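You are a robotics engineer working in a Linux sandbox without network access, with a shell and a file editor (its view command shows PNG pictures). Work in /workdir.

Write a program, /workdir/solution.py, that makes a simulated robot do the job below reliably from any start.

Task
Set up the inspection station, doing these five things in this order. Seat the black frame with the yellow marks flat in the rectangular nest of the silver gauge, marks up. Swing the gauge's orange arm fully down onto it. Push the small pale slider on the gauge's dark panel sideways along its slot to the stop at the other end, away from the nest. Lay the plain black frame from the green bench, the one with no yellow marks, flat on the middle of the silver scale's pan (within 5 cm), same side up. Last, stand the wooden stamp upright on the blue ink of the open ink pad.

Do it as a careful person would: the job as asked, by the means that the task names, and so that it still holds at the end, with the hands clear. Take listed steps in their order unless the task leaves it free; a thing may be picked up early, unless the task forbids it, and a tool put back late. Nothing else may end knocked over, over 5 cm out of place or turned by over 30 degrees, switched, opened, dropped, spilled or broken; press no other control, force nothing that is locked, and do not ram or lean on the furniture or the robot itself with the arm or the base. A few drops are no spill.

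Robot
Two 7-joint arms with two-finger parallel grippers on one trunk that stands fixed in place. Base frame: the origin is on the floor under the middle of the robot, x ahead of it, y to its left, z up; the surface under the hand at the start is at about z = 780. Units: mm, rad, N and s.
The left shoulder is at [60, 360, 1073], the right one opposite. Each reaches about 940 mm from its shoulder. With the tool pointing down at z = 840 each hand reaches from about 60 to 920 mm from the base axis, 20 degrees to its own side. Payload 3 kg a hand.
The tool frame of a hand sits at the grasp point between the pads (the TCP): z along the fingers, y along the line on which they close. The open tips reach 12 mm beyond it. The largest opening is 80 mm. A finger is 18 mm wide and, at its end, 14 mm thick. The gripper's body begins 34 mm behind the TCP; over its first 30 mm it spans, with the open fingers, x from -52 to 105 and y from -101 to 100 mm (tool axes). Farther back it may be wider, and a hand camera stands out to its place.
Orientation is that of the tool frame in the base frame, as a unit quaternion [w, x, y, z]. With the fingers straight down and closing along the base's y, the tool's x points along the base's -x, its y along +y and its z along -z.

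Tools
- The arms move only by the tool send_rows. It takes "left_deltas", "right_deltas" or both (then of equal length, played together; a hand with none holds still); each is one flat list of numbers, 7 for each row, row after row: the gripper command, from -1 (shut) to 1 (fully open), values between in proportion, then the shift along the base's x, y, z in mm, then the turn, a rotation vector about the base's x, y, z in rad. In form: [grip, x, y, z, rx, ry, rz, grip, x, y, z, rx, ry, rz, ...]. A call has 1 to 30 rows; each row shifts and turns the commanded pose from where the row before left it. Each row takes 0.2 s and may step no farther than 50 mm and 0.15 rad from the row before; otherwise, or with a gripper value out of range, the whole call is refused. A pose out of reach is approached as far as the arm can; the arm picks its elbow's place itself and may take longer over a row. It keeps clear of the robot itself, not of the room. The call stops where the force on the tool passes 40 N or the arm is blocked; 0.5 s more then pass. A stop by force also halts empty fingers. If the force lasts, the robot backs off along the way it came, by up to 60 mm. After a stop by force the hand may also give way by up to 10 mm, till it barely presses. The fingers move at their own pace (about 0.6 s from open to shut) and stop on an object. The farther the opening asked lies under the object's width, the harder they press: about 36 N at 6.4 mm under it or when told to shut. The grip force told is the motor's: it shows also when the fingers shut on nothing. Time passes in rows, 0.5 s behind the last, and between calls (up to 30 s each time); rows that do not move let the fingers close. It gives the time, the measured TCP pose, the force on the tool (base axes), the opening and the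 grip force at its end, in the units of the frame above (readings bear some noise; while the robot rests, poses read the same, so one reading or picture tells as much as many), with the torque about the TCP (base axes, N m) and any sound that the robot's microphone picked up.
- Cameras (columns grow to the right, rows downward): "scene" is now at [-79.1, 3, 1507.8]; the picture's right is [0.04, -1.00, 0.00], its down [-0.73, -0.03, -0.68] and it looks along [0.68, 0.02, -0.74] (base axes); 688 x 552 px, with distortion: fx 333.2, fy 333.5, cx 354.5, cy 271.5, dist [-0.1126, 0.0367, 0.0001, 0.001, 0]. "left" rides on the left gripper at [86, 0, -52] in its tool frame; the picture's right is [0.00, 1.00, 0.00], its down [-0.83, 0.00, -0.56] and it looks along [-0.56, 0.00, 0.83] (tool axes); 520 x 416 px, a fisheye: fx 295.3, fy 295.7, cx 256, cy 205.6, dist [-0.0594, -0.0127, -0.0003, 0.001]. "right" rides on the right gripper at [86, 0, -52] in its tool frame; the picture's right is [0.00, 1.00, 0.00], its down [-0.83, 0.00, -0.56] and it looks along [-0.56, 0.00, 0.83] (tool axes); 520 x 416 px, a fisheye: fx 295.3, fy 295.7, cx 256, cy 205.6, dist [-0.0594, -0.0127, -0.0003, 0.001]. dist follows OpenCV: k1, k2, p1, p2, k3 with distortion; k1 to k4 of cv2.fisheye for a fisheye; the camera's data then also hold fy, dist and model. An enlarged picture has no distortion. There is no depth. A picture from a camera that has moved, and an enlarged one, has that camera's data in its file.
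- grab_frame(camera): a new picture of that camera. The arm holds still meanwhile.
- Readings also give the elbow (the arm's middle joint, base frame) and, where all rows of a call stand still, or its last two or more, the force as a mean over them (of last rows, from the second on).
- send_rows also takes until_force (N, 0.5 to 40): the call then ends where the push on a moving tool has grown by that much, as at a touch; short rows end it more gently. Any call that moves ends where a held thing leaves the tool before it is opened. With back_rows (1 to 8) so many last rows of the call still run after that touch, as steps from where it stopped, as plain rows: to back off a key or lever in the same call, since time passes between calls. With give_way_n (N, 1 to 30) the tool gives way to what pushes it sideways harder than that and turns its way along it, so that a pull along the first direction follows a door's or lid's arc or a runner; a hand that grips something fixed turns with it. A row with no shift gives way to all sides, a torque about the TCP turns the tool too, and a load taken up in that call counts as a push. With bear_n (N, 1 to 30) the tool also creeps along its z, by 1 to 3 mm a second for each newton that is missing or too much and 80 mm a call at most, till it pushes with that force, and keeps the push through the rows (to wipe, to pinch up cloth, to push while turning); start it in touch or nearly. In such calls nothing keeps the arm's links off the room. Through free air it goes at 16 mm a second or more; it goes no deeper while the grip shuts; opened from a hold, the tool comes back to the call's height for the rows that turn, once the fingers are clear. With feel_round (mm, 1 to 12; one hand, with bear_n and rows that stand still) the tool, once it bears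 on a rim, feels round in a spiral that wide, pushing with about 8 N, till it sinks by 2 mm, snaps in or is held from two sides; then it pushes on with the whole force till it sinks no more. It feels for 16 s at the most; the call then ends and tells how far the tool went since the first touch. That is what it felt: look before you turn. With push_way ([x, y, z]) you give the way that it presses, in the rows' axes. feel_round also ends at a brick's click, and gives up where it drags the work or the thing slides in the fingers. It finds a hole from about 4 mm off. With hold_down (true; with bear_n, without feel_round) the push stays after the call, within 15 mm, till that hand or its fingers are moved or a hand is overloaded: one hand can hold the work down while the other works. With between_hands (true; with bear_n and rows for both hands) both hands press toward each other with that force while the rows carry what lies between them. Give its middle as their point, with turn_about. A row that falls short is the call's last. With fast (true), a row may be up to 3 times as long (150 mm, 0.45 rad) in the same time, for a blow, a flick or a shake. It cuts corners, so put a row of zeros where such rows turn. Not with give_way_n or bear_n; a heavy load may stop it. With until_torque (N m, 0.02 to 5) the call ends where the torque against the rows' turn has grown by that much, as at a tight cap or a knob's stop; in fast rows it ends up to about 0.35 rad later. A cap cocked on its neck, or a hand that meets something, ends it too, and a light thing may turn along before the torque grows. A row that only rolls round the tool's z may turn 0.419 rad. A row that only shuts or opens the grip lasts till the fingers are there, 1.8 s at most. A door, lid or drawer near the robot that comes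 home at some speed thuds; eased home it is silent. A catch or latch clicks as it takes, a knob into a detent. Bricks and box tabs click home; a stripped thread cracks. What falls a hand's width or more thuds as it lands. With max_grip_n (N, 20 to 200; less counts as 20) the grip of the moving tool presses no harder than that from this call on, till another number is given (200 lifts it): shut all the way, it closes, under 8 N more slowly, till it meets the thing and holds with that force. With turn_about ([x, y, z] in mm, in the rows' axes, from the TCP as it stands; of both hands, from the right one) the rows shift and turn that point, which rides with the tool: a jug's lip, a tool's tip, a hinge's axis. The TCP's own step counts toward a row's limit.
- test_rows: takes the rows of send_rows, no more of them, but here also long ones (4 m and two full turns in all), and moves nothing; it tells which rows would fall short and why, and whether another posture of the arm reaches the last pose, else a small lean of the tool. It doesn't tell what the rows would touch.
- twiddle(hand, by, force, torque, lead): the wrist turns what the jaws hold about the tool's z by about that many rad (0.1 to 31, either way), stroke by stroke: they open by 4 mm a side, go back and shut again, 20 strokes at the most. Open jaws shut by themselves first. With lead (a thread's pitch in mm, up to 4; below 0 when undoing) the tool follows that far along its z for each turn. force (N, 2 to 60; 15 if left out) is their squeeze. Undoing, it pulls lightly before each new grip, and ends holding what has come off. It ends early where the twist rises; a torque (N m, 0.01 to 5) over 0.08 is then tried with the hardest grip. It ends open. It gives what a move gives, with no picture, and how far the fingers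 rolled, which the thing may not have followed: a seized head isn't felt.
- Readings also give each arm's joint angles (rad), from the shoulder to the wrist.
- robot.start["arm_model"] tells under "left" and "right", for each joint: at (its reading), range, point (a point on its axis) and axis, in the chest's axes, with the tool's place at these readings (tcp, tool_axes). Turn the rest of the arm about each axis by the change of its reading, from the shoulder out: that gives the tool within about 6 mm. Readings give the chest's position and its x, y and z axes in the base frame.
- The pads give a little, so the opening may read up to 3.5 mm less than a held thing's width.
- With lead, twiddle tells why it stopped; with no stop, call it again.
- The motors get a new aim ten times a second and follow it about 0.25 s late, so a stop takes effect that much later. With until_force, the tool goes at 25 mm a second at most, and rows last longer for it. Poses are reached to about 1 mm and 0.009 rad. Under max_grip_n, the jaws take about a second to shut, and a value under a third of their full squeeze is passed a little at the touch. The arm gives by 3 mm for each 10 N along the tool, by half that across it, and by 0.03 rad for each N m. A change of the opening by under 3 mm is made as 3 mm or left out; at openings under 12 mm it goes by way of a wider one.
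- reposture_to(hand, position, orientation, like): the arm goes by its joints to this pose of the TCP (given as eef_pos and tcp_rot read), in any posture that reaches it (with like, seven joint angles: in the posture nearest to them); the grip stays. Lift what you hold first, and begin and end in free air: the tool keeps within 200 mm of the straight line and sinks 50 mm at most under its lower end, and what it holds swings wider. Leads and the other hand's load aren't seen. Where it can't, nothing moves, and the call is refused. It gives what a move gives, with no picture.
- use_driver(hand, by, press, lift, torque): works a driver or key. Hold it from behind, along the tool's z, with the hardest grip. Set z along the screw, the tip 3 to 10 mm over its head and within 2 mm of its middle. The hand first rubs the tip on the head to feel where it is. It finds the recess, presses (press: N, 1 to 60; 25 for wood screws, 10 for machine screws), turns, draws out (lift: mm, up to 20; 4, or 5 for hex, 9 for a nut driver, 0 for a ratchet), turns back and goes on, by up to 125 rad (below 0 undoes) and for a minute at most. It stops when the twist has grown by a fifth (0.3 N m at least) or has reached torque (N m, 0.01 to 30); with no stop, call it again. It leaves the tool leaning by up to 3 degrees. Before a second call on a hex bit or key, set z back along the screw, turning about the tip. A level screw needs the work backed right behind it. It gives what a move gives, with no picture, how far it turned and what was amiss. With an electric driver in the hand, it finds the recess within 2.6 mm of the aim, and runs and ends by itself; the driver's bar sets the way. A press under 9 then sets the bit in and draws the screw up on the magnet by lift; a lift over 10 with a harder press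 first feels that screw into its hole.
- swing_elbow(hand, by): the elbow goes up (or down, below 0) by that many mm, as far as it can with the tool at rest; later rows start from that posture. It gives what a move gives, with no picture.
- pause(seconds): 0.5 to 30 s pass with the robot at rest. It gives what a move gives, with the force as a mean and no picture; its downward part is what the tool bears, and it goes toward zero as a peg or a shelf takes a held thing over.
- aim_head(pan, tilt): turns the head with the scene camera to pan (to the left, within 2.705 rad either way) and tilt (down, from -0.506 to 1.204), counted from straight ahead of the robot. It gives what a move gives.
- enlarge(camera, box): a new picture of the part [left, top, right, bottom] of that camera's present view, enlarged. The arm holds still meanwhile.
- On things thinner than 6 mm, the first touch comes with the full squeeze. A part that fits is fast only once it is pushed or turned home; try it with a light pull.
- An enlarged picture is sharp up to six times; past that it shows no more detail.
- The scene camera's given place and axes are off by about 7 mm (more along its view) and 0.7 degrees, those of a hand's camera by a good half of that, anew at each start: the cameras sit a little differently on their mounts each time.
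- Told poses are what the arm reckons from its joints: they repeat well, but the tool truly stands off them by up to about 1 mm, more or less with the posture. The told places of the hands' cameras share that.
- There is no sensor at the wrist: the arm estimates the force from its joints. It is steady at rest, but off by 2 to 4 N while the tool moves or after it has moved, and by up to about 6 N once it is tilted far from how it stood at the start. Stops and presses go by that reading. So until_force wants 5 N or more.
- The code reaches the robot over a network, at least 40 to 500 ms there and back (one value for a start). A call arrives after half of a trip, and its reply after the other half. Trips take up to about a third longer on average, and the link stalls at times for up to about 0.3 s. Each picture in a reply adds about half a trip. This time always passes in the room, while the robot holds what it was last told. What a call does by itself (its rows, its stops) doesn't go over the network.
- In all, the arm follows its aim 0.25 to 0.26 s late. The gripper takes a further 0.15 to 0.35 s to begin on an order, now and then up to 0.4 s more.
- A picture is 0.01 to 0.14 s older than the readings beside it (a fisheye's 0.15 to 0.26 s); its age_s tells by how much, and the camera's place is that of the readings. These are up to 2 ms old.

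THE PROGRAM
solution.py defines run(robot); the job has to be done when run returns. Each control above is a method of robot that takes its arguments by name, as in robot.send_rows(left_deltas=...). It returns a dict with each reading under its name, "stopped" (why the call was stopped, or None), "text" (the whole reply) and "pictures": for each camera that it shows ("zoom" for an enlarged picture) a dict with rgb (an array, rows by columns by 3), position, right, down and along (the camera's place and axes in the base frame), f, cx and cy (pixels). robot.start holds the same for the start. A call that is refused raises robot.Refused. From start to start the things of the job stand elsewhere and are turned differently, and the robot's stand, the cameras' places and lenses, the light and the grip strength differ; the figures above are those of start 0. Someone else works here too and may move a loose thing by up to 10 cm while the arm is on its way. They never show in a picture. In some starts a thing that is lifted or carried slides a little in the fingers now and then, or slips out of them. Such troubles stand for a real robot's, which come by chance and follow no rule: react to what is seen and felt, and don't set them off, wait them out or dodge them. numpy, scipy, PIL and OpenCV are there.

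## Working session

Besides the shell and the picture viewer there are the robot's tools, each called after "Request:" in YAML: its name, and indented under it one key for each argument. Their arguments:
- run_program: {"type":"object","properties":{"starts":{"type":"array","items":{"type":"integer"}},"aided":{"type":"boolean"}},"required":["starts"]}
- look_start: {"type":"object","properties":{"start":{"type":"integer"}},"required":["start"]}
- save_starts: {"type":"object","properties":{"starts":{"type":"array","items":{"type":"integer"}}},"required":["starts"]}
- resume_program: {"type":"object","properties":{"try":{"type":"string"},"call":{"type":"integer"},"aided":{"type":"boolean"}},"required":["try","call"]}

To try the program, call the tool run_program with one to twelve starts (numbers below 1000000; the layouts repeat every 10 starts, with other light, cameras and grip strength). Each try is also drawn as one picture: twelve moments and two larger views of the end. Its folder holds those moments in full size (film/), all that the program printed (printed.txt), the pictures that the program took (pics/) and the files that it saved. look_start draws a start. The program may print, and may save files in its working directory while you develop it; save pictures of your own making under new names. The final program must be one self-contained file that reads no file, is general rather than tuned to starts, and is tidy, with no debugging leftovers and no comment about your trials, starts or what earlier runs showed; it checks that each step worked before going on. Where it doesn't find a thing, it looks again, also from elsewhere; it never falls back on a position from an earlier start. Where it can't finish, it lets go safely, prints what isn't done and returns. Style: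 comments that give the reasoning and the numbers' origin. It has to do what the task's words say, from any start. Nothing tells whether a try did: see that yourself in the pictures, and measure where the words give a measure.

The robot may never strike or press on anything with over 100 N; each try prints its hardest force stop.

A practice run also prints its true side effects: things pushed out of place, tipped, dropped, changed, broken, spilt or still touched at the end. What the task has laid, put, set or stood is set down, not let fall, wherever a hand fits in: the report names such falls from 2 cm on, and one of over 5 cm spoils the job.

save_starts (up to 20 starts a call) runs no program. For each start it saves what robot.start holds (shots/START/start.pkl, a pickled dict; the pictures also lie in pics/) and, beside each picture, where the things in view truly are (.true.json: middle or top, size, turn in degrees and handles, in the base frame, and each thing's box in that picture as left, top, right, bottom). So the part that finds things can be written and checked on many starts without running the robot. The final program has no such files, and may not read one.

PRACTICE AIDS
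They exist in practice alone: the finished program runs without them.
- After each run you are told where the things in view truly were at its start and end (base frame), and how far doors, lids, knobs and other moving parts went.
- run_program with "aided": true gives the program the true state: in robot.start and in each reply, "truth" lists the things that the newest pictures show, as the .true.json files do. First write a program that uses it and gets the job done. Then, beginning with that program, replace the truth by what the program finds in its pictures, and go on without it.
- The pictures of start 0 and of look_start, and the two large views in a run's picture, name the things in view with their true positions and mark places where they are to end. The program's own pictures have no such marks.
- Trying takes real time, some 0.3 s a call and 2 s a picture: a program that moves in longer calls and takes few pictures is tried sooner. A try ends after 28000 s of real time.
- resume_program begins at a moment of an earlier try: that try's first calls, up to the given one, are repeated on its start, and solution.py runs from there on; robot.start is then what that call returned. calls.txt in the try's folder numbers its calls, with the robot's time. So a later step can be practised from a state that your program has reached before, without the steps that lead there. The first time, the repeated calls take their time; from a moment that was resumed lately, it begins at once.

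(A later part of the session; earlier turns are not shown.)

```bash
cd /workdir && cat src/d_eyes.py
```

```text
# ---------------------------------------------------------------- keeping track of the things

SIGHTED = .33  # search score: a thing in full view gets 0.5 or more, most look-alikes under 0.3
FITS = .65  # share of its outline that a thing in its place shows; one that slid along an edge shows about half
STRAY = 170  # how far to search round a thing's last place: a move of 100 mm and the survey's error


class Watch:
    """Knows where the things are, and looks again where it is in doubt."""

    def __init__(self, robot):
        self.robot = robot
        self.arms = [Arm(robot, "left"), Arm(robot, "right")]
        self.arm = None  # the one at work; the other rests
        self.things = self.gauge, self.scale, self.marked, self.plain, self.stamp, self.pad = make_things()
        self.loose = self.marked, self.plain, self.stamp
        self.lever_angle = 85.0  # raised, till it is measured

    def hinge(self, angle):
        return self.gauge.pose @ Pose(PIVOT, turn(Y, angle))

    def placed_models(self, but=()):
        models = [(thing.model, thing.pose) for thing in self.things if thing.pose and thing not in but]
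        return models + ([(LEVER_MODEL, self.hinge(self.lever_angle))] if self.gauge.pose else [])

    def level_under(self, thing, point):
        """Height of what a thing would rest on at a point."""
        tops = (self.gauge, (78, 98), NEST_FLOOR), (self.scale, (145, 115), PAN[2]), (self.pad, (53, 35), INK_TOP)
        for base, half, top in tops if thing in self.loose else ():
            if base.pose and np.all(np.abs(base.pose.inv()(point)[:2]) < half):
                return BENCH + top
        return BENCH

    def settled(self, thing, pose):
        """The nearest pose in which a thing rests evenly on what is under it."""
        rest = thing.rest_like(pose)
        place = pose @ rest.inv()
        return lying(*place.p[:2], self.level_under(thing, place.p), place.yaw) @ rest

    def rest(self, but=None):
        for arm in sorted(self.arms, key=lambda arm: arm is not self.arm):
            if arm is not but and np.linalg.norm(arm.tool.p - arm.rest.p) > 10:
                arm.travel(arm.rest)
        self.arm = but

    def use(self, arm):
        self.rest(but=arm)
        if not arm.calibrated:
            self.calibrate(arm)

    def use_arm_for(self, point):
        """The arm at work stays at it while the point is close enough for a good look."""
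        near = self.arm and self.arm.polar(Pose(point))[0] < 730 and self.arm.slack(Pose(point, DOWN)) > 0
        self.use(self.arm if near else min(self.arms, key=lambda arm: arm.polar(Pose(point))[0]))

    def overviews(self):
        """Views of the whole bench: first from rest, then from other places."""
        self.rest()
        for pan, tilt, bearing in ((0, .85, 20), (-.5, .95, -25), (.5, .95, -55)):
            self.robot.aim_head(pan=pan, tilt=tilt)
            yield View(self.robot.grab_frame(camera="scene")["pictures"]["scene"])
            for arm in self.arms:
                self.rest(but=arm)
                arm.travel(arm.from_polar([440, bearing * arm.outward, BENCH + 420, 0, -24, 0]))
                yield arm.view()
            self.rest()

    def survey(self, things):
        """Finds things anywhere on the bench, to about 30 mm."""
        best = {thing: (0.0, None) for thing in things}
        for count, view in enumerate(self.overviews(), 1):
            own_screens = view.screens
            for thing in things:
                # The gauge's plate would pass for the scale.
                hide_gauge = thing is self.scale and self.gauge.pose
                view.screens = own_screens + ([(GAUGE_BLOCK, self.gauge.pose)] if hide_gauge else [])
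                best[thing] = max(best[thing], search(thing, view), key=lambda sighting: sighting[0])
                thing.pose = best[thing][1] if best[thing][0] > SIGHTED else None
            if count >= 3 and all(thing.pose for thing in things):  # three views cover the bench once
                return

    def calibrate(self, arm):
        """Finds how a hand camera sits on its mount, from three views of the gauge that differ in spin.

        The told place is some mm off, more than the 3 mm of play that a frame has in the nest.
        """
        views = []
        if self.gauge.pose is None:
            self.survey([self.gauge])
            self.rest(but=arm)
        if self.gauge.pose is None:
            raise Trouble("the gauge is nowhere to be seen")
        for bearing, spin in ((0, 0), (20, 60), (-20, -60)):
            arm.travel(arm.viewpoint(self.gauge.pose((20, -40, NEST_FLOOR)), 340, bearing, spin))
            views.append(arm.view())
            if self.lever_angle < 45:
                views[-1].screens += self.placed_models(but=[self.gauge])
        score, guess = search(self.gauge, views[0], around(self.gauge.pose.p, STRAY))
        if score > SIGHTED / 2:
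            pose, share, mount = fit(self.gauge.model, lying(*guess.p[:2], BENCH, guess.yaw), views,
                                     reaches=(16, 10, 6, 4, 3, 2.5, 2.5), mount_leeway=MOUNT)
            if share > FITS:
                self.gauge.pose, arm.mount, arm.calibrated = pose, mount, True
                return
        self.gauge.pose = None
        raise Trouble("the gauge does not show well enough to calibrate the camera")

    def measure(self, thing, guess, view):
        """(share, pose) of a thing near a guess: resting evenly, unless it clearly does not."""
        flat, share, _ = fit(thing.model, self.settled(thing, guess), [view])
        if thing in self.loose:
            free, free_share, _ = fit(thing.model, guess, [view], FREE)
            if free_share > share + .1:
                return free_share, free
        return share, flat

    def spot(self, thing, view):
        """Measures a thing at or round its last place; tells whether the view shows it."""
        own_screens = view.screens
        view.screens = own_screens + self.placed_models(but=[thing])
        share, pose = self.measure(thing, thing.pose, view)
        score, guess = search(thing, view, around(thing.pose.p, STRAY), self.level_under(thing, thing.pose.p))
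        if score > SIGHTED:
            new_share, new_pose = self.measure(thing, guess, view)
            if new_share > share + .05:  # a half hidden thing fits in more ways than one
                share, pose = new_share, new_pose
        found = share > FITS and marks_fit(thing, pose, view)
        view.screens = own_screens
        if found:
            thing.pose = pose
        return found

    def find(self, thing):
        """Measures a thing from close by. Failing that, from other sides; then the whole bench is searched."""
        thing.not_at = []
        for _ in range(3):
            if thing.pose is None:
                self.survey([thing])
            if thing.pose is None:
                break
            middle = thing.pose((0, 0, 15))
            self.use_arm_for(middle)
            for distance, bearing, spin in ((330, 0, 0), (420, 30, 45), (420, -30, -45)):
                self.arm.travel(self.arm.viewpoint(middle, distance, bearing, spin))
                view = self.arm.view()
                if self.spot(thing, view):
                    thing.not_at = []
                    return view
            thing.not_at.append(thing.pose.p[:2])
            thing.pose = None
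        raise Trouble(f"the {thing.name} is nowhere to be seen")

    def look_across(self, thing, view):
        """Measures height and tilt, which one view leaves open by several mm, with a second view across the first."""
        arm, middle, guesses = self.arm, thing.pose((0, 0, 15)), [thing.pose]
        if arm.polar(Pose(middle))[0] > 560:
            arm.travel(arm.viewpoint(middle, 300, lean=58))
        else:  # no room for the hand on the robot's side
            arm.travel(arm.viewpoint(middle, 300, -150 * arm.outward, lean=35))
        views = [view, arm.view()]
        if self.spot(thing, views[1]):
            guesses.append(thing.pose)
        for view in views:
            view.screens = view.screens + self.placed_models(but=[thing])
        pose, share, _ = max((fit(thing.model, guess, views, FREE) for guess in guesses), key=lambda found: found[1])
        if share < FITS - .1:
            raise Trouble(f"two views of the {thing.name} do not agree")
        # A frame with no more than a lug on the nest's fence stands 11 mm high there.
        even = fit(thing.model, self.settled(thing, pose), views)[0]
        thing.pose = even if np.linalg.norm(even(thing.model.skin) - pose(thing.model.skin), axis=1).max() < 6.5 else pose

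    def locate(self, thing, base):
        """The pose of a loose thing in the axes of what it belongs on."""
        self.find(base)
        view = self.find(thing)
        for other in self.loose:  # the hand will have to keep off these
            if other is not thing and other.pose and view.shows(other.pose.p[None], margin=60)[0]:
                self.spot(other, view)
        if thing.pose.tilt > .5 or abs(thing.pose.p[2] - BENCH) > .5:
            self.look_across(thing, view)
        return base.pose.inv() @ thing.pose

    def free_spots(self, radius):
        """Places near the middle of the bench that show bare green within a radius."""
        cell = 5
        ground = level_grid(200, 720, -500, 500, BENCH, cell)
        bare = np.zeros(ground.shape[:2], bool)
        for view in islice(self.overviews(), 3):
            bare |= view.shows(ground) & (view.sample(view.looks(OPEN), view.pixels(ground)) > .5)
        room = cell * cv2.distanceTransform(np.pad(bare, 1).astype(np.uint8), cv2.DIST_L2, 5)[1:-1, 1:-1]
        places, spots = ground[room > radius][:, :2], []
        while len(places) and len(spots) < 4:
            spots.append(places[np.linalg.norm(places - (430, 0), axis=1).argmin()])  # both hands reach round here
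            places = places[np.linalg.norm(places - spots[-1], axis=1) > 120]
        return spots

    def view_gauge(self, point, distance, bearing, lean=None):
        """A view of a point on the gauge (its own axes), with the gauge measured anew in it."""
        if self.gauge.pose is None:
            self.find(self.gauge)
        self.use_arm_for(self.gauge.pose(point))
        self.arm.travel(self.arm.viewpoint(self.gauge.pose(point), distance, bearing * self.arm.outward, lean=lean))
        view = self.arm.view()
        if not self.spot(self.gauge, view):
            self.gauge.pose = None
            raise Trouble("the gauge is not where it was")
        return view

    def read_lever(self, bearing):
        """The angle of the gauge's arm, seen from a side since it hardly shows from the front."""
        view = self.view_gauge(PIVOT + (-60, 0, 40), 360, bearing, lean=46)
        angles = np.arange(-4, 112, 2.0)
        scores = np.nan_to_num([agreement(LEVER_MODEL, self.hinge(angle), view, ORANGE) for angle in angles])
        if scores.max() < .4:
            raise Trouble("the gauge's arm does not show")
        start = self.hinge(angles[scores.argmax()])
        pose, _, _ = fit(LEVER_MODEL, start, [view], np.array([.5, .5, .5, .01, 5, .01]), (8, 5, 3, 2.5), start)
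        along = self.gauge.pose.R.T @ pose.R[:, 0]
        self.lever_angle = float(np.degrees(np.arctan2(-along[2], along[0])))
        return self.lever_angle

    def read_slider(self, bearing):
        """How far the slider is from the nest's end of its slot."""
        view = self.view_gauge(SLIDER + (0, -SLIDER_TRAVEL / 2, 0), 260, bearing)
        places = [self.gauge.pose @ Pose(SLIDER - travel * Y) for travel in np.arange(-2, SLIDER_TRAVEL + 2.5)]
        scores = np.nan_to_num([agreement(SLIDER_MODEL, place, view, WHITE) for place in places])
        if scores.max() < .4:
            raise Trouble("the slider does not show")
        start = places[scores.argmax()]
        pose, _, _ = fit(SLIDER_MODEL, start, [view], np.array([1, 3, 1, .01, .01, .01]), (5, 3, 2.5), start)
        return float(SLIDER[1] - self.gauge.pose.inv()(pose.p)[1])
```

```bash
cd /workdir && cat src/0_head.py src/a_vision.py
```

```text
"""Sets up the inspection station.

Each thing is known as a small model of coloured boxes and balls. It is found by
matching the model's colours to the bench, and measured by fitting the model's
outline to the edges in a hand camera's picture. Each of the five steps is a round
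of "look, and act if it is not done", repeated till the look shows it done.
"""
from collections import Counter, namedtuple
from itertools import islice, product

import cv2
import numpy as np
from scipy.spatial.transform import Rotation

X, Y, Z = np.eye(3)


# ---------------------------------------------------------------- geometry

def turn(axis, degrees):
    return Rotation.from_rotvec(np.radians(degrees) * np.asarray(axis, float)).as_matrix()


def wrap(degrees, period=360.0):
    return (degrees + period / 2) % period - period / 2


def unit(v):
    return v / (np.linalg.norm(v, axis=-1, keepdims=True) + 1e-12)


class Pose:
    """A rigid placement: point p, axes R (columns)."""

    def __init__(self, p=(0, 0, 0), R=np.eye(3)):
        self.p, self.R = np.array(p, float), np.array(R, float)

    def __matmul__(self, other):
        return Pose(self(other.p), self.R @ other.R)

    def __call__(self, points):
        return np.asarray(points, float) @ self.R.T + self.p

    def inv(self):
        return Pose(-self.R.T @ self.p, self.R.T)

    def shifted(self, by):
        return Pose(self.p + by, self.R)

    def nudged(self, d):
        """Moved in its own axes by d = (shift in mm, turn in degrees)."""
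        return self @ Pose(d[:3], Rotation.from_rotvec(np.radians(d[3:])).as_matrix())

    @property
    def yaw(self):
        return float(np.degrees(np.arctan2(self.R[1, 0], self.R[0, 0])))

    @property
    def tilt(self):
        return float(np.degrees(np.arccos(np.clip(self.R[2, 2], -1, 1))))


def lying(x, y, z, yaw):
    return Pose((x, y, z), turn(Z, yaw))


# ---------------------------------------------------------------- pictures

# What a part of a model looks like. Where two kinds meet, the later one in this
# list gives the mix of R, G, B in which it is the brighter side of the edge.
OPEN, PALE, DARK, WHITE, INK, WOOD, YELLOW, ORANGE, HIDDEN = range(9)
EDGE_MIX = np.array([[0, 0, 0], [1, 0, 0], [-.2, -.5, -.3], [.4, .4, .2], [-.3, -.7, 1], [1, 0, -1],
                     [.6, .4, -1], [1, -.8, -.2], [0, 0, 0]], np.float32)


def ramp(value, zero, one):
    return np.clip((value - zero) / (one - zero), 0, 1)


class View:
    """A picture and the camera that took it."""

    def __init__(self, picture, mount=np.zeros(6)):
        self.lens = picture
        self.rgb = cv2.GaussianBlur(np.asarray(picture["rgb"], np.float32), (0, 0), 0.7)
        axes = np.column_stack([picture["right"], picture["down"], picture["along"]])
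        self.told = Pose(picture["position"], Rotation.from_matrix(axes).as_matrix())
        self.camera = self.told.nudged(mount)
        self.screens = []  # (model, pose) of what is known to block the view
        self._looks = None

    def pixels(self, points, camera=None):
        """Base points to (column, row); NaN where the lens cannot see them."""
        x, y, z = np.moveaxis((camera or self.camera).inv()(points), -1, 0)
        lens, k = self.lens, self.lens.get("dist")
        r = np.hypot(x, y) + 1e-9
        angle = np.arctan2(r, z)
        if lens.get("model") == "fisheye":
            out = angle * (1 + k[0] * angle**2 + k[1] * angle**4 + k[2] * angle**6 + k[3] * angle**8)
        else:
            out = np.tan(np.minimum(angle, 1.3))
            if k is not None:
                out = out * (1 + k[0] * out**2 + k[1] * out**4 + k[4] * out**6)
        out = np.where(angle < 1.02, out, np.nan) / r  # the fisheye's picture circle ends near 60 degrees
        return np.stack([lens["cx"] + lens["f"] * out * x, lens["cy"] + lens.get("fy", lens["f"]) * out * y], -1)

    def shows(self, points, margin=2):
        """Which points lie in the picture, and behind none of its screens."""
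        px = self.pixels(points)
        size = np.array(self.rgb.shape[1::-1])
        seen = np.all((px > margin) & (px < size - 1 - margin), axis=-1)
        for model, pose in self.screens:
            local = pose.inv()
            seen[seen] = model.cast(local(self.camera.p), local(points[seen]))[1] > 1
        return seen

    @staticmethod
    def sample(image, px):
        px = np.nan_to_num(px, nan=-9).astype(np.float32)
        return cv2.remap(image, px[..., 0], px[..., 1], cv2.INTER_LINEAR, borderMode=cv2.BORDER_REPLICATE)

    def looks(self, kind):
        """How much each pixel looks like a kind, 0 to 1.

        Colours are judged by ratios and brightness against the green bench,
        since exposure and colour cast differ between cameras.
        """
        if self._looks is None:
            r, g, b = np.moveaxis(self.rgb + 4, -1, 0)
            top, low = np.maximum(np.maximum(r, g), b), np.minimum(np.minimum(r, g), b)
            green = ramp((g - r) / g, .14, .3) * ramp(b / g, 1.2, 1.08)
            bench = (green > .9) & (g > 40)
            level = top / (np.median(g[bench]) if bench.mean() > .02 else 110)
            grey = ramp((top - low) / top, .3, .18)
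            warm = ramp((r - b) / r, .2, .35) * ramp(level, .35, .6)
            yellow = warm * ramp((r - b) / r, .5, .62) * ramp(g / r, .66, .74)
            self._looks = {
                OPEN: green * ramp(level, .35, .55),
                PALE: grey * (1 - green) * ramp(level, .65, .95),
                # Glossy black plastic turns grey where it mirrors a lamp.
                DARK: np.maximum(ramp(level, .62, .38), .7 * grey * (1 - green) * ramp(level, 1.1, .75)),
                WHITE: grey * ramp(level, 1.0, 1.4),
                INK: ramp((b - g) / b, .12, .28) * ramp(level, .35, .6),
                WOOD: warm * ramp(g / r, .52, .6) * ramp(g / r, .95, .88) * ramp((r - b) / r, .85, .72),
                YELLOW: yellow,
                ORANGE: warm * ramp(g / r, .68, .58),
            }
        return self._looks[kind].astype(np.float32)


# ---------------------------------------------------------------- models

class Model:
    """A thing in its own axes, z up from its foot, made of boxes
    (kind, x0, x1, y0, y1, z0, z1) and balls (kind, x, y, z, radius)."""

    def __init__(self, boxes, balls=(), spacing=4.0):
        boxes, balls = np.array(boxes, float), np.array(balls, float).reshape(-1, 5)
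        self.kind = np.concatenate([boxes[:, 0], balls[:, 0]]).astype(int)
        self.centres, self.radii = balls[:, 1:4], balls[:, 4]
        self.low, self.high = boxes[:, 1::2], boxes[:, 2::2]
        points, tangents = [], []
        for low, high in zip(self.low, self.high):
            for axis in range(3):
                count = int((high[axis] - low[axis]) / spacing)
                others = [a for a in range(3) if a != axis]
                for ends in ((low, low), (low, high), (high, low), (high, high)):
                    edge = np.empty((count, 3))
                    edge[:, axis] = np.linspace(low[axis], high[axis], count + 2)[1:-1]
                    for other, end in zip(others, ends):
                        edge[:, other] = end[other]
                    points.append(edge)
                    tangents.append(np.tile(np.eye(3)[axis], (count, 1)))
        self.points, self.tangents = np.concatenate(points), np.concatenate(tangents)
        corners = [np.where(corner, self.high, self.low) for corner in np.ndindex(2, 2, 2)]
        spokes = unit(np.array([spoke for spoke in np.ndindex(3, 3, 3) if spoke != (1, 1, 1)]) - 1.0)
        rounds = [centre + radius * spokes for centre, radius in zip(self.centres, self.radii)]
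        self.skin = np.vstack([self.points[::2], *corners, *rounds])

    def gap(self, pose, points):
        """Least distance from the model's boxes, at a pose, to some points."""
        local = pose.inv()(points)[:, None]
        return float(np.linalg.norm(np.maximum(np.maximum(self.low - local, local - self.high), 0), axis=-1).min())

    def cast(self, eye, points):
        """Kind of the first part on each ray from the eye through a point, and
        how far along it is met (1 at the point itself, inf for a miss)."""
        rays = points - eye + 1e-9
        rate = (1 / rays).astype(np.float32).T[:, None, :]
        a = (self.low - eye).astype(np.float32).T[:, :, None] * rate
        b = (self.high - eye).astype(np.float32).T[:, :, None] * rate
        enter, leave = np.minimum(a, b).max(0), np.maximum(a, b).min(0)
        enter[enter > leave] = np.inf
        length, to_centre = np.linalg.norm(rays, axis=1), self.centres - eye
        nearest = to_centre @ rays.T / length
        chord = nearest**2 + (self.radii**2 - np.sum(to_centre**2, axis=1))[:, None]
        enter = np.vstack([enter, np.where(chord > 0, (nearest - np.sqrt(np.abs(chord))) / length, np.inf)])
        enter[enter < 0] = np.inf
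        depth = enter.min(0)
        return np.where(np.isfinite(depth), self.kind[enter.argmin(0)], OPEN), depth

    def outline(self, pose, view):
        """Edge points at which the view should show two kinds meeting.

        Gives the points (own axes), the picture's direction across each edge
        toward its marked side, and that side's kind.
        """
        eye = pose.inv()(view.camera.p)
        points, tangents = [self.points], [self.tangents]
        angles = np.linspace(0, 2 * np.pi, 40, endpoint=False)[:, None]
        for centre, radius in zip(self.centres, self.radii):
            toward, sine = unit(eye - centre), min(radius / np.linalg.norm(eye - centre), 1)
            side = unit(np.cross(toward, X + .3 * Y))
            spokes = np.cos(angles) * side + np.sin(angles) * np.cross(toward, side)
            points.append(centre + radius * (sine * toward + np.sqrt(1 - sine**2) * spokes))
            tangents.append(np.cross(toward, spokes))
        points, tangents = np.concatenate(points), np.concatenate(tangents)
        seen = view.shows(pose(points), margin=4)
        points, tangents = points[seen], tangents[seen]
        distance = np.linalg.norm(points - eye, axis=1, keepdims=True)
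        across = unit(np.cross(points - eye, tangents)) * distance / view.lens["f"]  # one pixel
        (a, depth_a), (b, depth_b) = self.cast(eye, points + .2 * across), self.cast(eye, points - .2 * across)
        keep = (a != b) & (np.maximum(a, b) != HIDDEN) & (np.minimum(depth_a, depth_b) > 1 - 3 / distance[:, 0])
        points, tangents, across, a, b = (v[keep] for v in (points, tangents, across, a, b))
        # Slivers under two pixels wide blur into their neighbours.
        keep = (self.cast(eye, points + 2 * across)[0] == a) & (self.cast(eye, points - 2 * across)[0] == b)
        points, tangents, across, a, b = (v[keep] for v in (points, tangents, across, a, b))
        px = view.pixels(pose(points))
        along = unit(view.pixels(pose(points + .1 * tangents)) - px)
        normal = along[:, ::-1] * [1, -1]
        toward_a = np.sum((view.pixels(pose(points + across)) - px) * normal, axis=1) > 0
        normal *= np.where(toward_a == (a > b), 1, -1)[:, None]
        keep = np.isfinite(normal[:, 0])
        return points[keep], normal[keep], np.maximum(a, b)[keep]


def find_edges(view, px, normal, kind, reach):
    """Offset along each normal, within reach pixels, of the step into the kind; NaN for none."""
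    if not len(px):
        return np.zeros(0)
    steps = np.arange(-reach - 2.5, reach + 2.6, .5)
    colours = view.sample(view.rgb, px[:, None] + steps[:, None] * normal[:, None])
    profile = np.einsum("nsc,nc->ns", colours, EDGE_MIX[kind])
    slope = profile[:, 6:-2] - profile[:, 2:-6]
    steps = steps[4:-4]
    peak = (slope[:, 1:-1] >= slope[:, :-2]) & (slope[:, 1:-1] > slope[:, 2:])
    # The root keeps a strong foreign edge from outweighing a near, weaker one.
    merit = np.sqrt(np.maximum(slope[:, 1:-1], 0)) * peak * (1 - .5 * (steps[1:-1] / reach)**2)
    best, rows = merit.argmax(1) + 1, np.arange(len(px))
    before, top, after = (slope[rows, best + i] for i in (-1, 0, 1))
    offset = steps[best] + .25 * (before - after) / np.minimum(before - 2 * top + after, -1e-6)
    # Blur lets the brighter side bleed into the darker, by most of a pixel at full contrast.
    behind, ahead = (colours[rows, best + i].mean(1) + 1 for i in (0, 8))
    offset += .9 * (ahead - behind) / (ahead + behind)
    return np.where((merit.max(1) > 0) & (top > 8), offset, np.nan)  # 8 grey levels: clear of the grain


FLAT = np.array([50, 50, .01, .01, .01, 20])  # leeway (mm, degrees) of a thing that lies on a known level
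FREE = np.array([50, 50, 20, 10, 10, 20])
ROUGH = np.array([50, 50, 10, .01, .01, 20])  # takes up the error of an uncalibrated camera as well
MOUNT = np.array([4, 4, 4, .4, .4, .4])  # how far a hand camera sits off its told place
EXACT = np.full(6, 1e-3)


def fit(model, pose, views, leeway=FLAT, reaches=(10, 6, 4, 3, 2.5), about=None, mount_leeway=EXACT):
    """Moves a model till its outline lies on the edges in the views.

    The leeway counts in the base's axes, or in those of the pose `about`.
    Gives the pose, the share of the outline that found an edge within 1.5
    pixels, and a correction of the camera's mount (if that is left free).
    """
    about = about or Pose(pose.p)

    def moved(s):
        return about.nudged(s[:6]) @ about.inv() @ pose

    state, sigma = np.zeros(12), np.concatenate([leeway, mount_leeway])
    free = np.flatnonzero(sigma > .02)
    cameras = [view.camera for view in views]
    # Nearer than 280 mm a pixel is finer than the models, so more of them count as one.
    zoom = max(1, 280 / min(np.linalg.norm(camera.p - pose.p) for camera in cameras))
    share = 0.0
    for reach in reaches:
        now, matches, total = moved(state), [], 0
        for view, camera in zip(views, cameras):
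            view.camera = camera.nudged(state[6:])
            points, normal, kind = model.outline(now, view)
            px = view.pixels(now(points))
            offset = find_edges(view, px, normal, kind, reach * zoom)
            view.camera = camera
            ok = np.isfinite(offset)
            total += len(ok)
            matches.append((view, points[ok], normal[ok], px[ok] + offset[ok, None] * normal[ok]))
        if sum(len(match[1]) for match in matches) < 12:
            return pose, 0.0, np.zeros(6)

        def misses(s):
            placed = moved(s)
            return np.nan_to_num(np.concatenate([
                np.sum((view.pixels(placed(points), view.camera.nudged(s[6:])) - target) * normal, axis=1) / zoom
                for view, points, normal, target in matches]), nan=reach)

        miss = misses(state)
        slope = np.column_stack([np.clip(misses(state + .01 * np.eye(12)[i]) - miss, -.5, .5) / .01 for i in free])
        step = np.zeros(len(free))
        for scale in np.geomspace(reach / 2, reach / 5, 6):
            # Neighbouring points err alike, so about ten of them count as one measurement.
            weight = .1 / (1 + ((miss + slope @ step) / scale)**2)**2
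            system = slope.T @ (slope * weight[:, None]) + np.diag(sigma[free]**-2)
            step = -np.linalg.solve(system, slope.T @ (weight * miss) + state[free] / sigma[free]**2)
        state[free] += step
        share = np.sum(np.abs(miss + slope @ step) < 1.5) / total
    return moved(state), float(share), state[6:]


def level_grid(x0, x1, y0, y1, z, cell):
    xs, ys = np.arange(x0, x1 + cell / 2, cell), np.arange(y0, y1 + cell / 2, cell)
    return np.stack([*np.meshgrid(xs, ys, indexing="ij"), np.full((len(xs), len(ys)), float(z))], -1)


def match(model, rest, view, area, foot, yaws, cell, parallax=True):
    """Slides and turns a model, in the attitude `rest`, over an area (x0, x1, y0, y1) at the height `foot`.

    Each colour patch scores by how much more it looks like its kind than its
    surroundings do. Gives the best score (0 to 1) and yaw at each place, and the places.
    """
    level = foot + np.median(model.high[:, 2]) * .7
    half = cell * np.ceil(np.linalg.norm(rest(model.skin)[:, :2], axis=1).max() / cell + 8)
    x0, x1, y0, y1 = area
    ground = level_grid(x0 - half, x1 + half, y0 - half, y1 + half, level, cell)
    px, seen = view.pixels(ground), view.shows(ground)
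    kinds = [kind for kind in np.unique(model.kind) if kind not in (WHITE, HIDDEN)]
    looks = {kind: np.where(seen, view.sample(view.looks(kind), px), np.float32(.3)) for kind in kinds}
    middle = np.array([(x0 + x1) / 2, (y0 + y1) / 2, 0])
    patch = level_grid(-half, half, -half, half, level, cell) + middle
    eye = view.camera.p if parallax else middle + 1e4 * Z
    scores = []
    for yaw in yaws:
        local = (lying(*middle[:2], foot, yaw) @ rest).inv()
        drawn = model.cast(local(eye), local(patch.reshape(-1, 3)))[0].reshape(patch.shape[:2])
        score, total = 0, 1e-9
        for kind in kinds:
            inside = drawn == kind
            around = (cv2.dilate(inside.astype(np.uint8), np.ones((9, 9))) > 0) & ~inside & (drawn != HIDDEN)
            template = inside / (inside.sum() + 1) - around / (around.sum() + 1)
            weight = np.sqrt(inside.sum())
            score = score + weight * cv2.matchTemplate(looks[kind], template.astype(np.float32), cv2.TM_CCORR)
            total += weight
        scores.append(score / total)
    scores, rim = np.array(scores), len(patch) // 2
    places = ground[rim:rim + scores.shape[1], rim:rim + scores.shape[2], :2]
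    return scores.max(0), np.asarray(yaws)[scores.argmax(0)], places


def agreement(model, pose, view, kind):
    """How much the view looks like a kind where the model shows that kind; NaN if that is out of sight."""
    boxes = model.kind[:len(model.low)] == kind
    steps = np.stack(np.meshgrid(*[np.linspace(.2, .8, 6)] * 2, [.99]), -1).reshape(-1, 1, 3)
    points = (model.low[boxes] + steps * (model.high - model.low)[boxes]).reshape(-1, 3)
    points = pose(points[model.cast(pose.inv()(view.camera.p), points)[0] == kind])
    points = points[view.shows(points)]
    if len(points) < 6:
        return np.nan
    return float(view.sample(view.looks(kind), view.pixels(points)[None]).mean())
```

```bash
cd /workdir && cat src/b_things.py src/c_arm.py
```

```text
# ---------------------------------------------------------------- the things
# All sizes are in mm, measured in calibrated close-up pictures.

BENCH = 780.0
WORK_AREA = (170, 960, -800, 800)  # the part of the bench that the hands can get at

# A frame is 190 x 150 x 36 with its lugs; the thin back wall is at -y, the front bar at +y.
FRAME_BOXES = [
    (DARK, -81.5, 95, -75, -72.5, 0, 36),  # back wall
    (DARK, -68, 81.5, -75, 3, 0, 3.4),  # floor
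    (DARK, -68, 81.5, 3, 12.4, 0, 21.5),  # cross beam
    (DARK, -33.8, 42.8, 12.4, 19.4, 13.7, 15.7),  # its ledge
    (DARK, -68, 81.5, 60.7, 74.7, 0, 17.2),  # front bar
    (DARK, -81.5, -68, -75, 75, 0, 24), (DARK, 81.5, 95, -75, 75, 0, 24),  # side rails
    (DARK, -81.5, -79, -75, -56.7, 24, 36), (DARK, 92.5, 95, -75, -56.7, 24, 36),  # their raised ends
    (DARK, -81.5, -79, 25.6, 75, 24, 33), (DARK, 92.5, 95, 25.6, 75, 24, 33),
    (DARK, -95, -81.5, 50.4, 65, 3, 24.3), (DARK, -89, -81.5, -59.5, -44.5, 10, 19.3),  # lugs
]
MARK_BOXES = [(YELLOW, 26.6, 53.1, -24.1, -5.8, 3.4, 3.5), (YELLOW, -51.3, 47.1, 62.8, 71.8, 17.2, 17.3)]

# The gauge's origin is on the bench under the middle of the nest; x points to the hinge.
NEST_FLOOR, FENCE_TOP = 12.0, 26.0
PIVOT = np.array([140, -7, 67.0])
SLIDER = np.array([-25, -154.3, 57.7])  # middle of its top when at the nest's end of the slot
SLIDER_TRAVEL = 18.0
GAUGE_BOXES = [
    (PALE, -104.7, 183.8, -206.9, 126.4, 11.5, NEST_FLOOR),  # plate; its sides mirror the bench
    (PALE, -92, -78, -112, 112, 12, FENCE_TOP), (PALE, 78, 92, -112, 112, 12, FENCE_TOP),
    (PALE, -92, 92, -112, -98, 12, FENCE_TOP), (PALE, -92, 92, 98, 112, 12, FENCE_TOP),
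    (DARK, -59.6, 78, -203.2, -123.8, 12, 47.8),  # panel
    (HIDDEN, -35, -15, -181, -146, 47.8, 60),  # slider, anywhere in its slot
    (HIDDEN, 116, 164, -30, 16, 12, 85),  # hinge posts
]
GAUGE_BLOCK = Model([(HIDDEN, -105, 184, -206, 128, 0, 45)], spacing=50)
# The slider from the middle of its top: the lit top, the dimmer sides and a patch of panel with no rim.
SLIDER_MODEL = Model([(WHITE, -7.4, 7.4, -6.4, 6.4, -.2, 0), (PALE, -7.4, 7.4, -6.4, 6.4, -9.9, -.2),
                      (DARK, -25, 25, -30, 30, -10.3, -9.9), (HIDDEN, -40, 40, -45, 45, -11.3, -10.3)], spacing=1.5)
# The gauge's arm, lying down, from its pivot: bar, probe pin, hinge and knob.
LEVER_MODEL = Model([(ORANGE, -160, 0, -10.7, 10.7, -5, 5), (HIDDEN, -77, -67, -5, 5, -38, -5), (HIDDEN, -12, 24, -24, 24, -20, 18)],
                    [(HIDDEN, -145, 0, 30, 17)])

PAN = np.array([18, 0, 18.0])  # middle of the pan; the display takes the scale's near end
INK_TOP = 14.0
BALL = np.array([0, 0, 62.5])  # middle of the ball that tops the stamp's handle
# A stamp that has tipped over rests on that ball and on the long or the short side of its block.
STAMP_RESTS = [Pose(), Pose((0, 39, 16), turn(X, 90)), Pose((-37, 0, 34.4), turn(Y, 107.6))]


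class Thing:
    """What is known of a thing: its model, how to search for it and where it was last seen."""

    def __init__(self, name, model, cell, yaws):
        self.name, self.model, self.cell, self.yaws = name, model, cell, yaws
        self.rests = [Pose()]  # the attitudes in which it may be found
        self.pose = None
        self.not_at = []  # places where a close look did not find it

    def rest_like(self, pose):
        return max(self.rests, key=lambda rest: rest.R[2] @ pose.R[2])


def make_things():
    facing = np.arange(-40, 41, 5)  # gauge and scale face the robot
    stamp = Model([(WOOD, -30.4, 30.4, -15, 15, 3.2, 16.2)],
                  [(WOOD, 0, 0, z, radius) for z, radius in ((62.5, 15.5), (52, 12.5), (42, 9.5), (32, 7.5), (22, 8))], 2)
    # Only the ink: the pad's dark rim merges with its lid and its shadow.
    pad = Model([(INK, -49.4, 49.4, -30.7, 30.7, INK_TOP - .1, INK_TOP)], spacing=3)
    return (Thing("gauge", Model(GAUGE_BOXES), 5, facing),
            Thing("scale", Model([(PALE, -144, 144, -114, 114, 16.7, 18)]), 5, facing),
            Thing("marked frame", Model(FRAME_BOXES + MARK_BOXES), 3.5, np.arange(0, 360, 7.5)),
            Thing("plain frame", Model(FRAME_BOXES), 3.5, np.arange(0, 360, 7.5)),
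            Thing("stamp", stamp, 1.8, np.arange(0, 360, 10)),
            Thing("ink pad", pad, 2.2, np.arange(0, 180, 7.5)))


MARKS = Model(FRAME_BOXES + MARK_BOXES)
HAND = Model([(HIDDEN, -52, 52, -101, 101, -150, -34), (HIDDEN, 52, 105, -35, 35, -150, -34)], spacing=50)  # body, camera


def gripper_model(width):
    """What the hand's camera sees of the gripper, in tool axes: the body's rim, the fingertips and their shanks."""
    half = width / 2
    boxes = [(HIDDEN, -52, 40, -101, 101, -64, -34)]
    for side in (1, -1):
        for x, inner, outer, z0, z1 in ((10, 0, 15, -10, 12), (12, 6, 22, -22, -8), (12, 8, 28, -34, -20)):
            boxes.append((HIDDEN, -x, x, *sorted([side * (half + inner), side * (half + outer)]), z0, z1))
    return Model(boxes, spacing=50)


def marks_fit(thing, pose, view):
    """Whether a frame seen at a pose is the right one of the two."""
    if "frame" not in thing.name:
        return True
    marks = agreement(MARKS, pose, view, YELLOW)
    return marks > .25 if "marked" in thing.name else marks < .1


def search(thing, view, area=WORK_AREA, foot=BENCH):
    """The best sighting of a thing in an area as (score, pose); (0, None) if there is none.

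    The score is the match of the colours times the share of the outline found.
    """
    model, slack, sightings = thing.model, 10 * thing.cell, [(0.0, None)]
    for rest in thing.rests:
        scores, _, places = match(model, rest, view, area, foot, thing.yaws[::2], 1.6 * thing.cell, parallax=False)
        for place in thing.not_at:
            scores[np.linalg.norm(places - place, axis=-1) < 2.5 * slack] = 0
        for _ in range(3):
            peak = np.unravel_index(scores.argmax(), scores.shape)
            if scores[peak] < .15:
                break
            scores[np.linalg.norm(places - places[peak], axis=-1) < 2.5 * slack] = 0
            fine, yaw, place = match(model, rest, view, around(places[peak], slack), foot, thing.yaws, thing.cell)
            best = np.unravel_index(fine.argmax(), fine.shape)
            pose, share, _ = fit(model, lying(*place[best], foot, yaw[best]) @ rest, [view], ROUGH, (6, 4, 2.5, 2.5))
            if marks_fit(thing, pose, view):
                sightings.append((float(fine[best]) * share, pose))
    return max(sightings, key=lambda sighting: sighting[0])


def around(point, by):
    return point[0] - by, point[0] + by, point[1] - by, point[1] + by


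# ---------------------------------------------------------------- the arms

DOWN = np.diag([-1.0, 1, -1])  # fingers down, closing along y, camera on the robot's side
CAMERA, CAMERA_SLANT = np.array([86, 0, -52.0]), 34.2  # its place in tool axes; its angle to the fingers
WRIST = (0, 0, -207)  # where the forearm ends, in tool axes

# Steps in mm per row of 0.2 s. A collision at NEAR ends at about 55 N, so BRISK is kept for free air.
BRISK, NEAR, SLOW = 40.0, 20.0, 8.0
CRUISE = BENCH + 190  # the empty hand, even tilted, passes above the stamp and the gauge's panel
TURNING_RING = (380, 560)  # from the shoulder: a held frame swings clear of the robot and of the gauge


class Trouble(Exception):
    """An attempt went wrong; the message says how."""


def hand_axes(yaw, pitch=0, roll=0):
    """Pitch above 0 points the fingers away from the camera's side."""
    return turn(Z, yaw) @ turn(Y, -pitch) @ turn(X, roll) @ DOWN


class Arm:
    def __init__(self, robot, side):
        self.robot, self.side, self.reading = robot, side, robot.start
        self.outward = 1 if side == "left" else -1
        self.shoulder = np.add(robot.start["chest position"], robot.start["arm_model"][side]["point"][1])
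        self.other_shoulder = self.shoulder * (1, -1, 1)
        self.wrist_middle = -45 * self.outward  # the last joint turns 164 degrees either way from here
        self.opening, self.slipped = 80.0, False
        self.failures = []  # tool poses that it did not get to
        self.mount, self.calibrated = np.zeros(6), False
        # High and to its own side: out of the other arm's way, and overlooking its half of the bench.
        self.rest = self.from_polar([440, 20 * self.outward, BENCH + 420, 0, -24, 0])

    @property
    def tool(self):
        w, x, y, z = self.reading[self.side + "_tcp_rot"]
        return Pose(self.reading[self.side + "_eef_pos"], Rotation.from_quat([x, y, z, w]).as_matrix())

    @property
    def width(self):
        return self.reading[self.side + "_width"]

    def polar(self, pose):
        """Radius, bearing and height about the shoulder; the hand's twist from that bearing, pitch and roll.

        Moving evenly in these keeps the hand off the robot and the wrist off its stops.
        """
        x, y, _ = pose.p - self.shoulder
        bearing = np.degrees(np.arctan2(y, x))
        yaw, dip, roll = Rotation.from_matrix(pose.R @ DOWN).as_euler("ZYX", degrees=True)
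        twist = wrap(yaw - bearing - self.wrist_middle) + self.wrist_middle
        return np.array([np.hypot(x, y), bearing, pose.p[2], twist, -dip, roll])

    def from_polar(self, polar):
        radius, bearing, z, twist, pitch, roll = polar
        x, y, _ = self.shoulder + turn(Z, bearing) @ (radius * X)
        return Pose((x, y, z), hand_axes(bearing + twist, pitch, roll))

    def slack(self, pose):
        """About how many mm a pose lies inside the arm's range (limits as test_rows reports them)."""
        wrist, across = pose(WRIST) - self.shoulder, pose(WRIST) - self.other_shoulder
        twist, pitch = self.polar(pose)[3:5]
        twist_left = 156 - abs(twist - self.wrist_middle) - max(-pitch - 30, 0)
        return min(np.hypot(*wrist[:2]) - 290, 795 - np.linalg.norm(wrist), np.hypot(*across[:2]) - 280, 3 * twist_left, wrist[0] - 30)

    def strain(self, pose):
        """What speaks against working at a pose: little reach to spare, a twisted or leaning hand, earlier failures."""
        if pose.tilt < 98 or abs(pose.R[2, 1]) > .35:  # fingers nearly level, or one 20 degrees under the other
            return np.inf
        twist, pitch = self.polar(pose)[3:5]
        slack = min(self.slack(pose), self.slack(pose.shifted(80 * Z)))
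        if slack < -30:  # up to here test_rows may still allow it
            return np.inf
        failed = sum(50 if np.trace(pose.R.T @ other.R) > 2.9 else 15  # within 18 degrees, or only near it
                     for other in self.failures if np.linalg.norm((pose.p - other.p)[:2]) < 40)
        return max(40 - slack, 0) / 2 + 2 * max(-slack, 0) + abs(twist - self.wrist_middle) / 60 + abs(pitch) / 4 + failed

    def route(self, start, goal, height=CRUISE):
        """Waypoints: up to the height, into the turning ring, round, out again and down."""
        ends = [self.polar(start), self.polar(goal)]
        for end in ends:
            end[2] = max(end[2], height)
        turning = [np.r_[np.clip(end[0], *TURNING_RING), end[1:]] for end in ends]
        if np.linalg.norm((ends[0] - ends[1])[[1, 3]]) < 12:
            turning = []
        return [self.from_polar(polar) for polar in (ends[0], *turning, ends[1])] + [goal]

    def between(self, start, goal, step):
        """Poses from one to the next, a step apart; 5 mm count as a degree, so BRISK rows turn under 0.15 rad."""
        start = self.polar(start)
        change = self.polar(goal) - start
        way = np.linalg.norm([change[0], np.radians(change[1]) * max(start[0], start[0] + change[0]), change[2]])
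        swing = abs(change[1] + change[3]) + abs(change[4]) + abs(change[5])
        count = int(np.ceil(max(way, 5 * swing) / step - 1e-3))
        return [self.from_polar(start + share * change) for share in np.linspace(0, 1, count + 1)[1:]]

    def rows(self, waypoints, step):
        poses = [self.tool]
        for goal in waypoints:
            poses += self.between(poses[-1], goal, step)
        return [[self.opening / 40 - 1, *(b.p - a.p), *Rotation.from_matrix(b.R @ a.R.T).as_rotvec()]
                for a, b in zip(poses, poses[1:])]

    def flat(self, rows):
        return {self.side + "_deltas": [float(value) for row in rows for value in row]}

    def can_follow(self, waypoints):
        rows = next(rows for rows in (self.rows(waypoints, step) for step in (90, 130, 200, 400)) if len(rows) <= 30)
        try:
            return "every row is in reach" in self.robot.test_rows(**self.flat(rows))["text"]
        except self.robot.Refused:  # too long to be tested; move() still notices a shortfall
            return True

    def send(self, rows, **options):
        """Plays rows, then lets the arm settle; gives the reason if it was stopped."""
        rows = rows + [[self.opening / 40 - 1, 0, 0, 0, 0, 0, 0]] * 2
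        for first in range(0, len(rows), 30):
            self.reading = self.robot.send_rows(**self.flat(rows[first:first + 30]), **options)
            if self.reading["stopped"]:
                self.slipped |= "left the tool" in self.reading["stopped"]
                break
        return self.reading["stopped"]

    def move(self, waypoints, step=NEAR, tolerance=8):
        stopped = self.send(self.rows(waypoints, step))
        if stopped and self.slipped:
            raise Trouble(f"the {self.side} hand lost its hold")
        if stopped or np.linalg.norm(self.tool.p - waypoints[-1].p) > tolerance:
            self.failures.append(waypoints[-1])
            raise Trouble(f"the {self.side} arm did not arrive ({stopped or 'out of reach'})")

    def feel(self, goal, force=8, step=SLOW):
        """Creeps toward a pose; tells whether it touched something. 8 N is twice the force reading's error."""
        return bool(self.send(self.rows([goal], step), until_force=force))

    def travel(self, goal):
        """Takes the empty hand anywhere, slowly while it is low."""
        lift, *across, goal = self.route(self.tool, goal)
        if lift.p[2] > self.tool.p[2] + 1:
            self.move([lift], tolerance=25)
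        self.move(across, BRISK, tolerance=25)
        if across[-1].p[2] > goal.p[2] + 1:
            self.move([goal])

    def grip(self, opening, **options):
        self.opening, self.slipped = opening, False
        self.send([], **options)

    def viewpoint(self, point, distance, bearing=0, spin=0, lean=None):
        """A tool pose from which the camera faces a point: leaning out from the vertical the more,
        the farther that is, from a bearing off the shoulder's, and spun about the line of sight."""
        radius, own_bearing = self.polar(Pose(point, DOWN))[:2]
        if lean is None:
            lean = np.clip((radius - 330) / 12, 0, 42)
        sight = turn(Z, own_bearing + bearing) @ turn(Y, -lean)
        axes = sight @ hand_axes(spin, -CAMERA_SLANT)
        poses = (Pose(point + sight @ (away * Z) - axes @ CAMERA, axes) for away in np.arange(distance, 800, 25))
        for pose in poses:
            if self.slack(pose) > 10:
                return pose
        raise Trouble(f"the {self.side} arm cannot get a view of {np.round(point)}")

    def view(self):
        picture = self.robot.grab_frame(camera=self.side)["pictures"][self.side]
        view = View(picture, self.mount)
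        view.screens = [(gripper_model(self.width), self.tool)]
        return view
```

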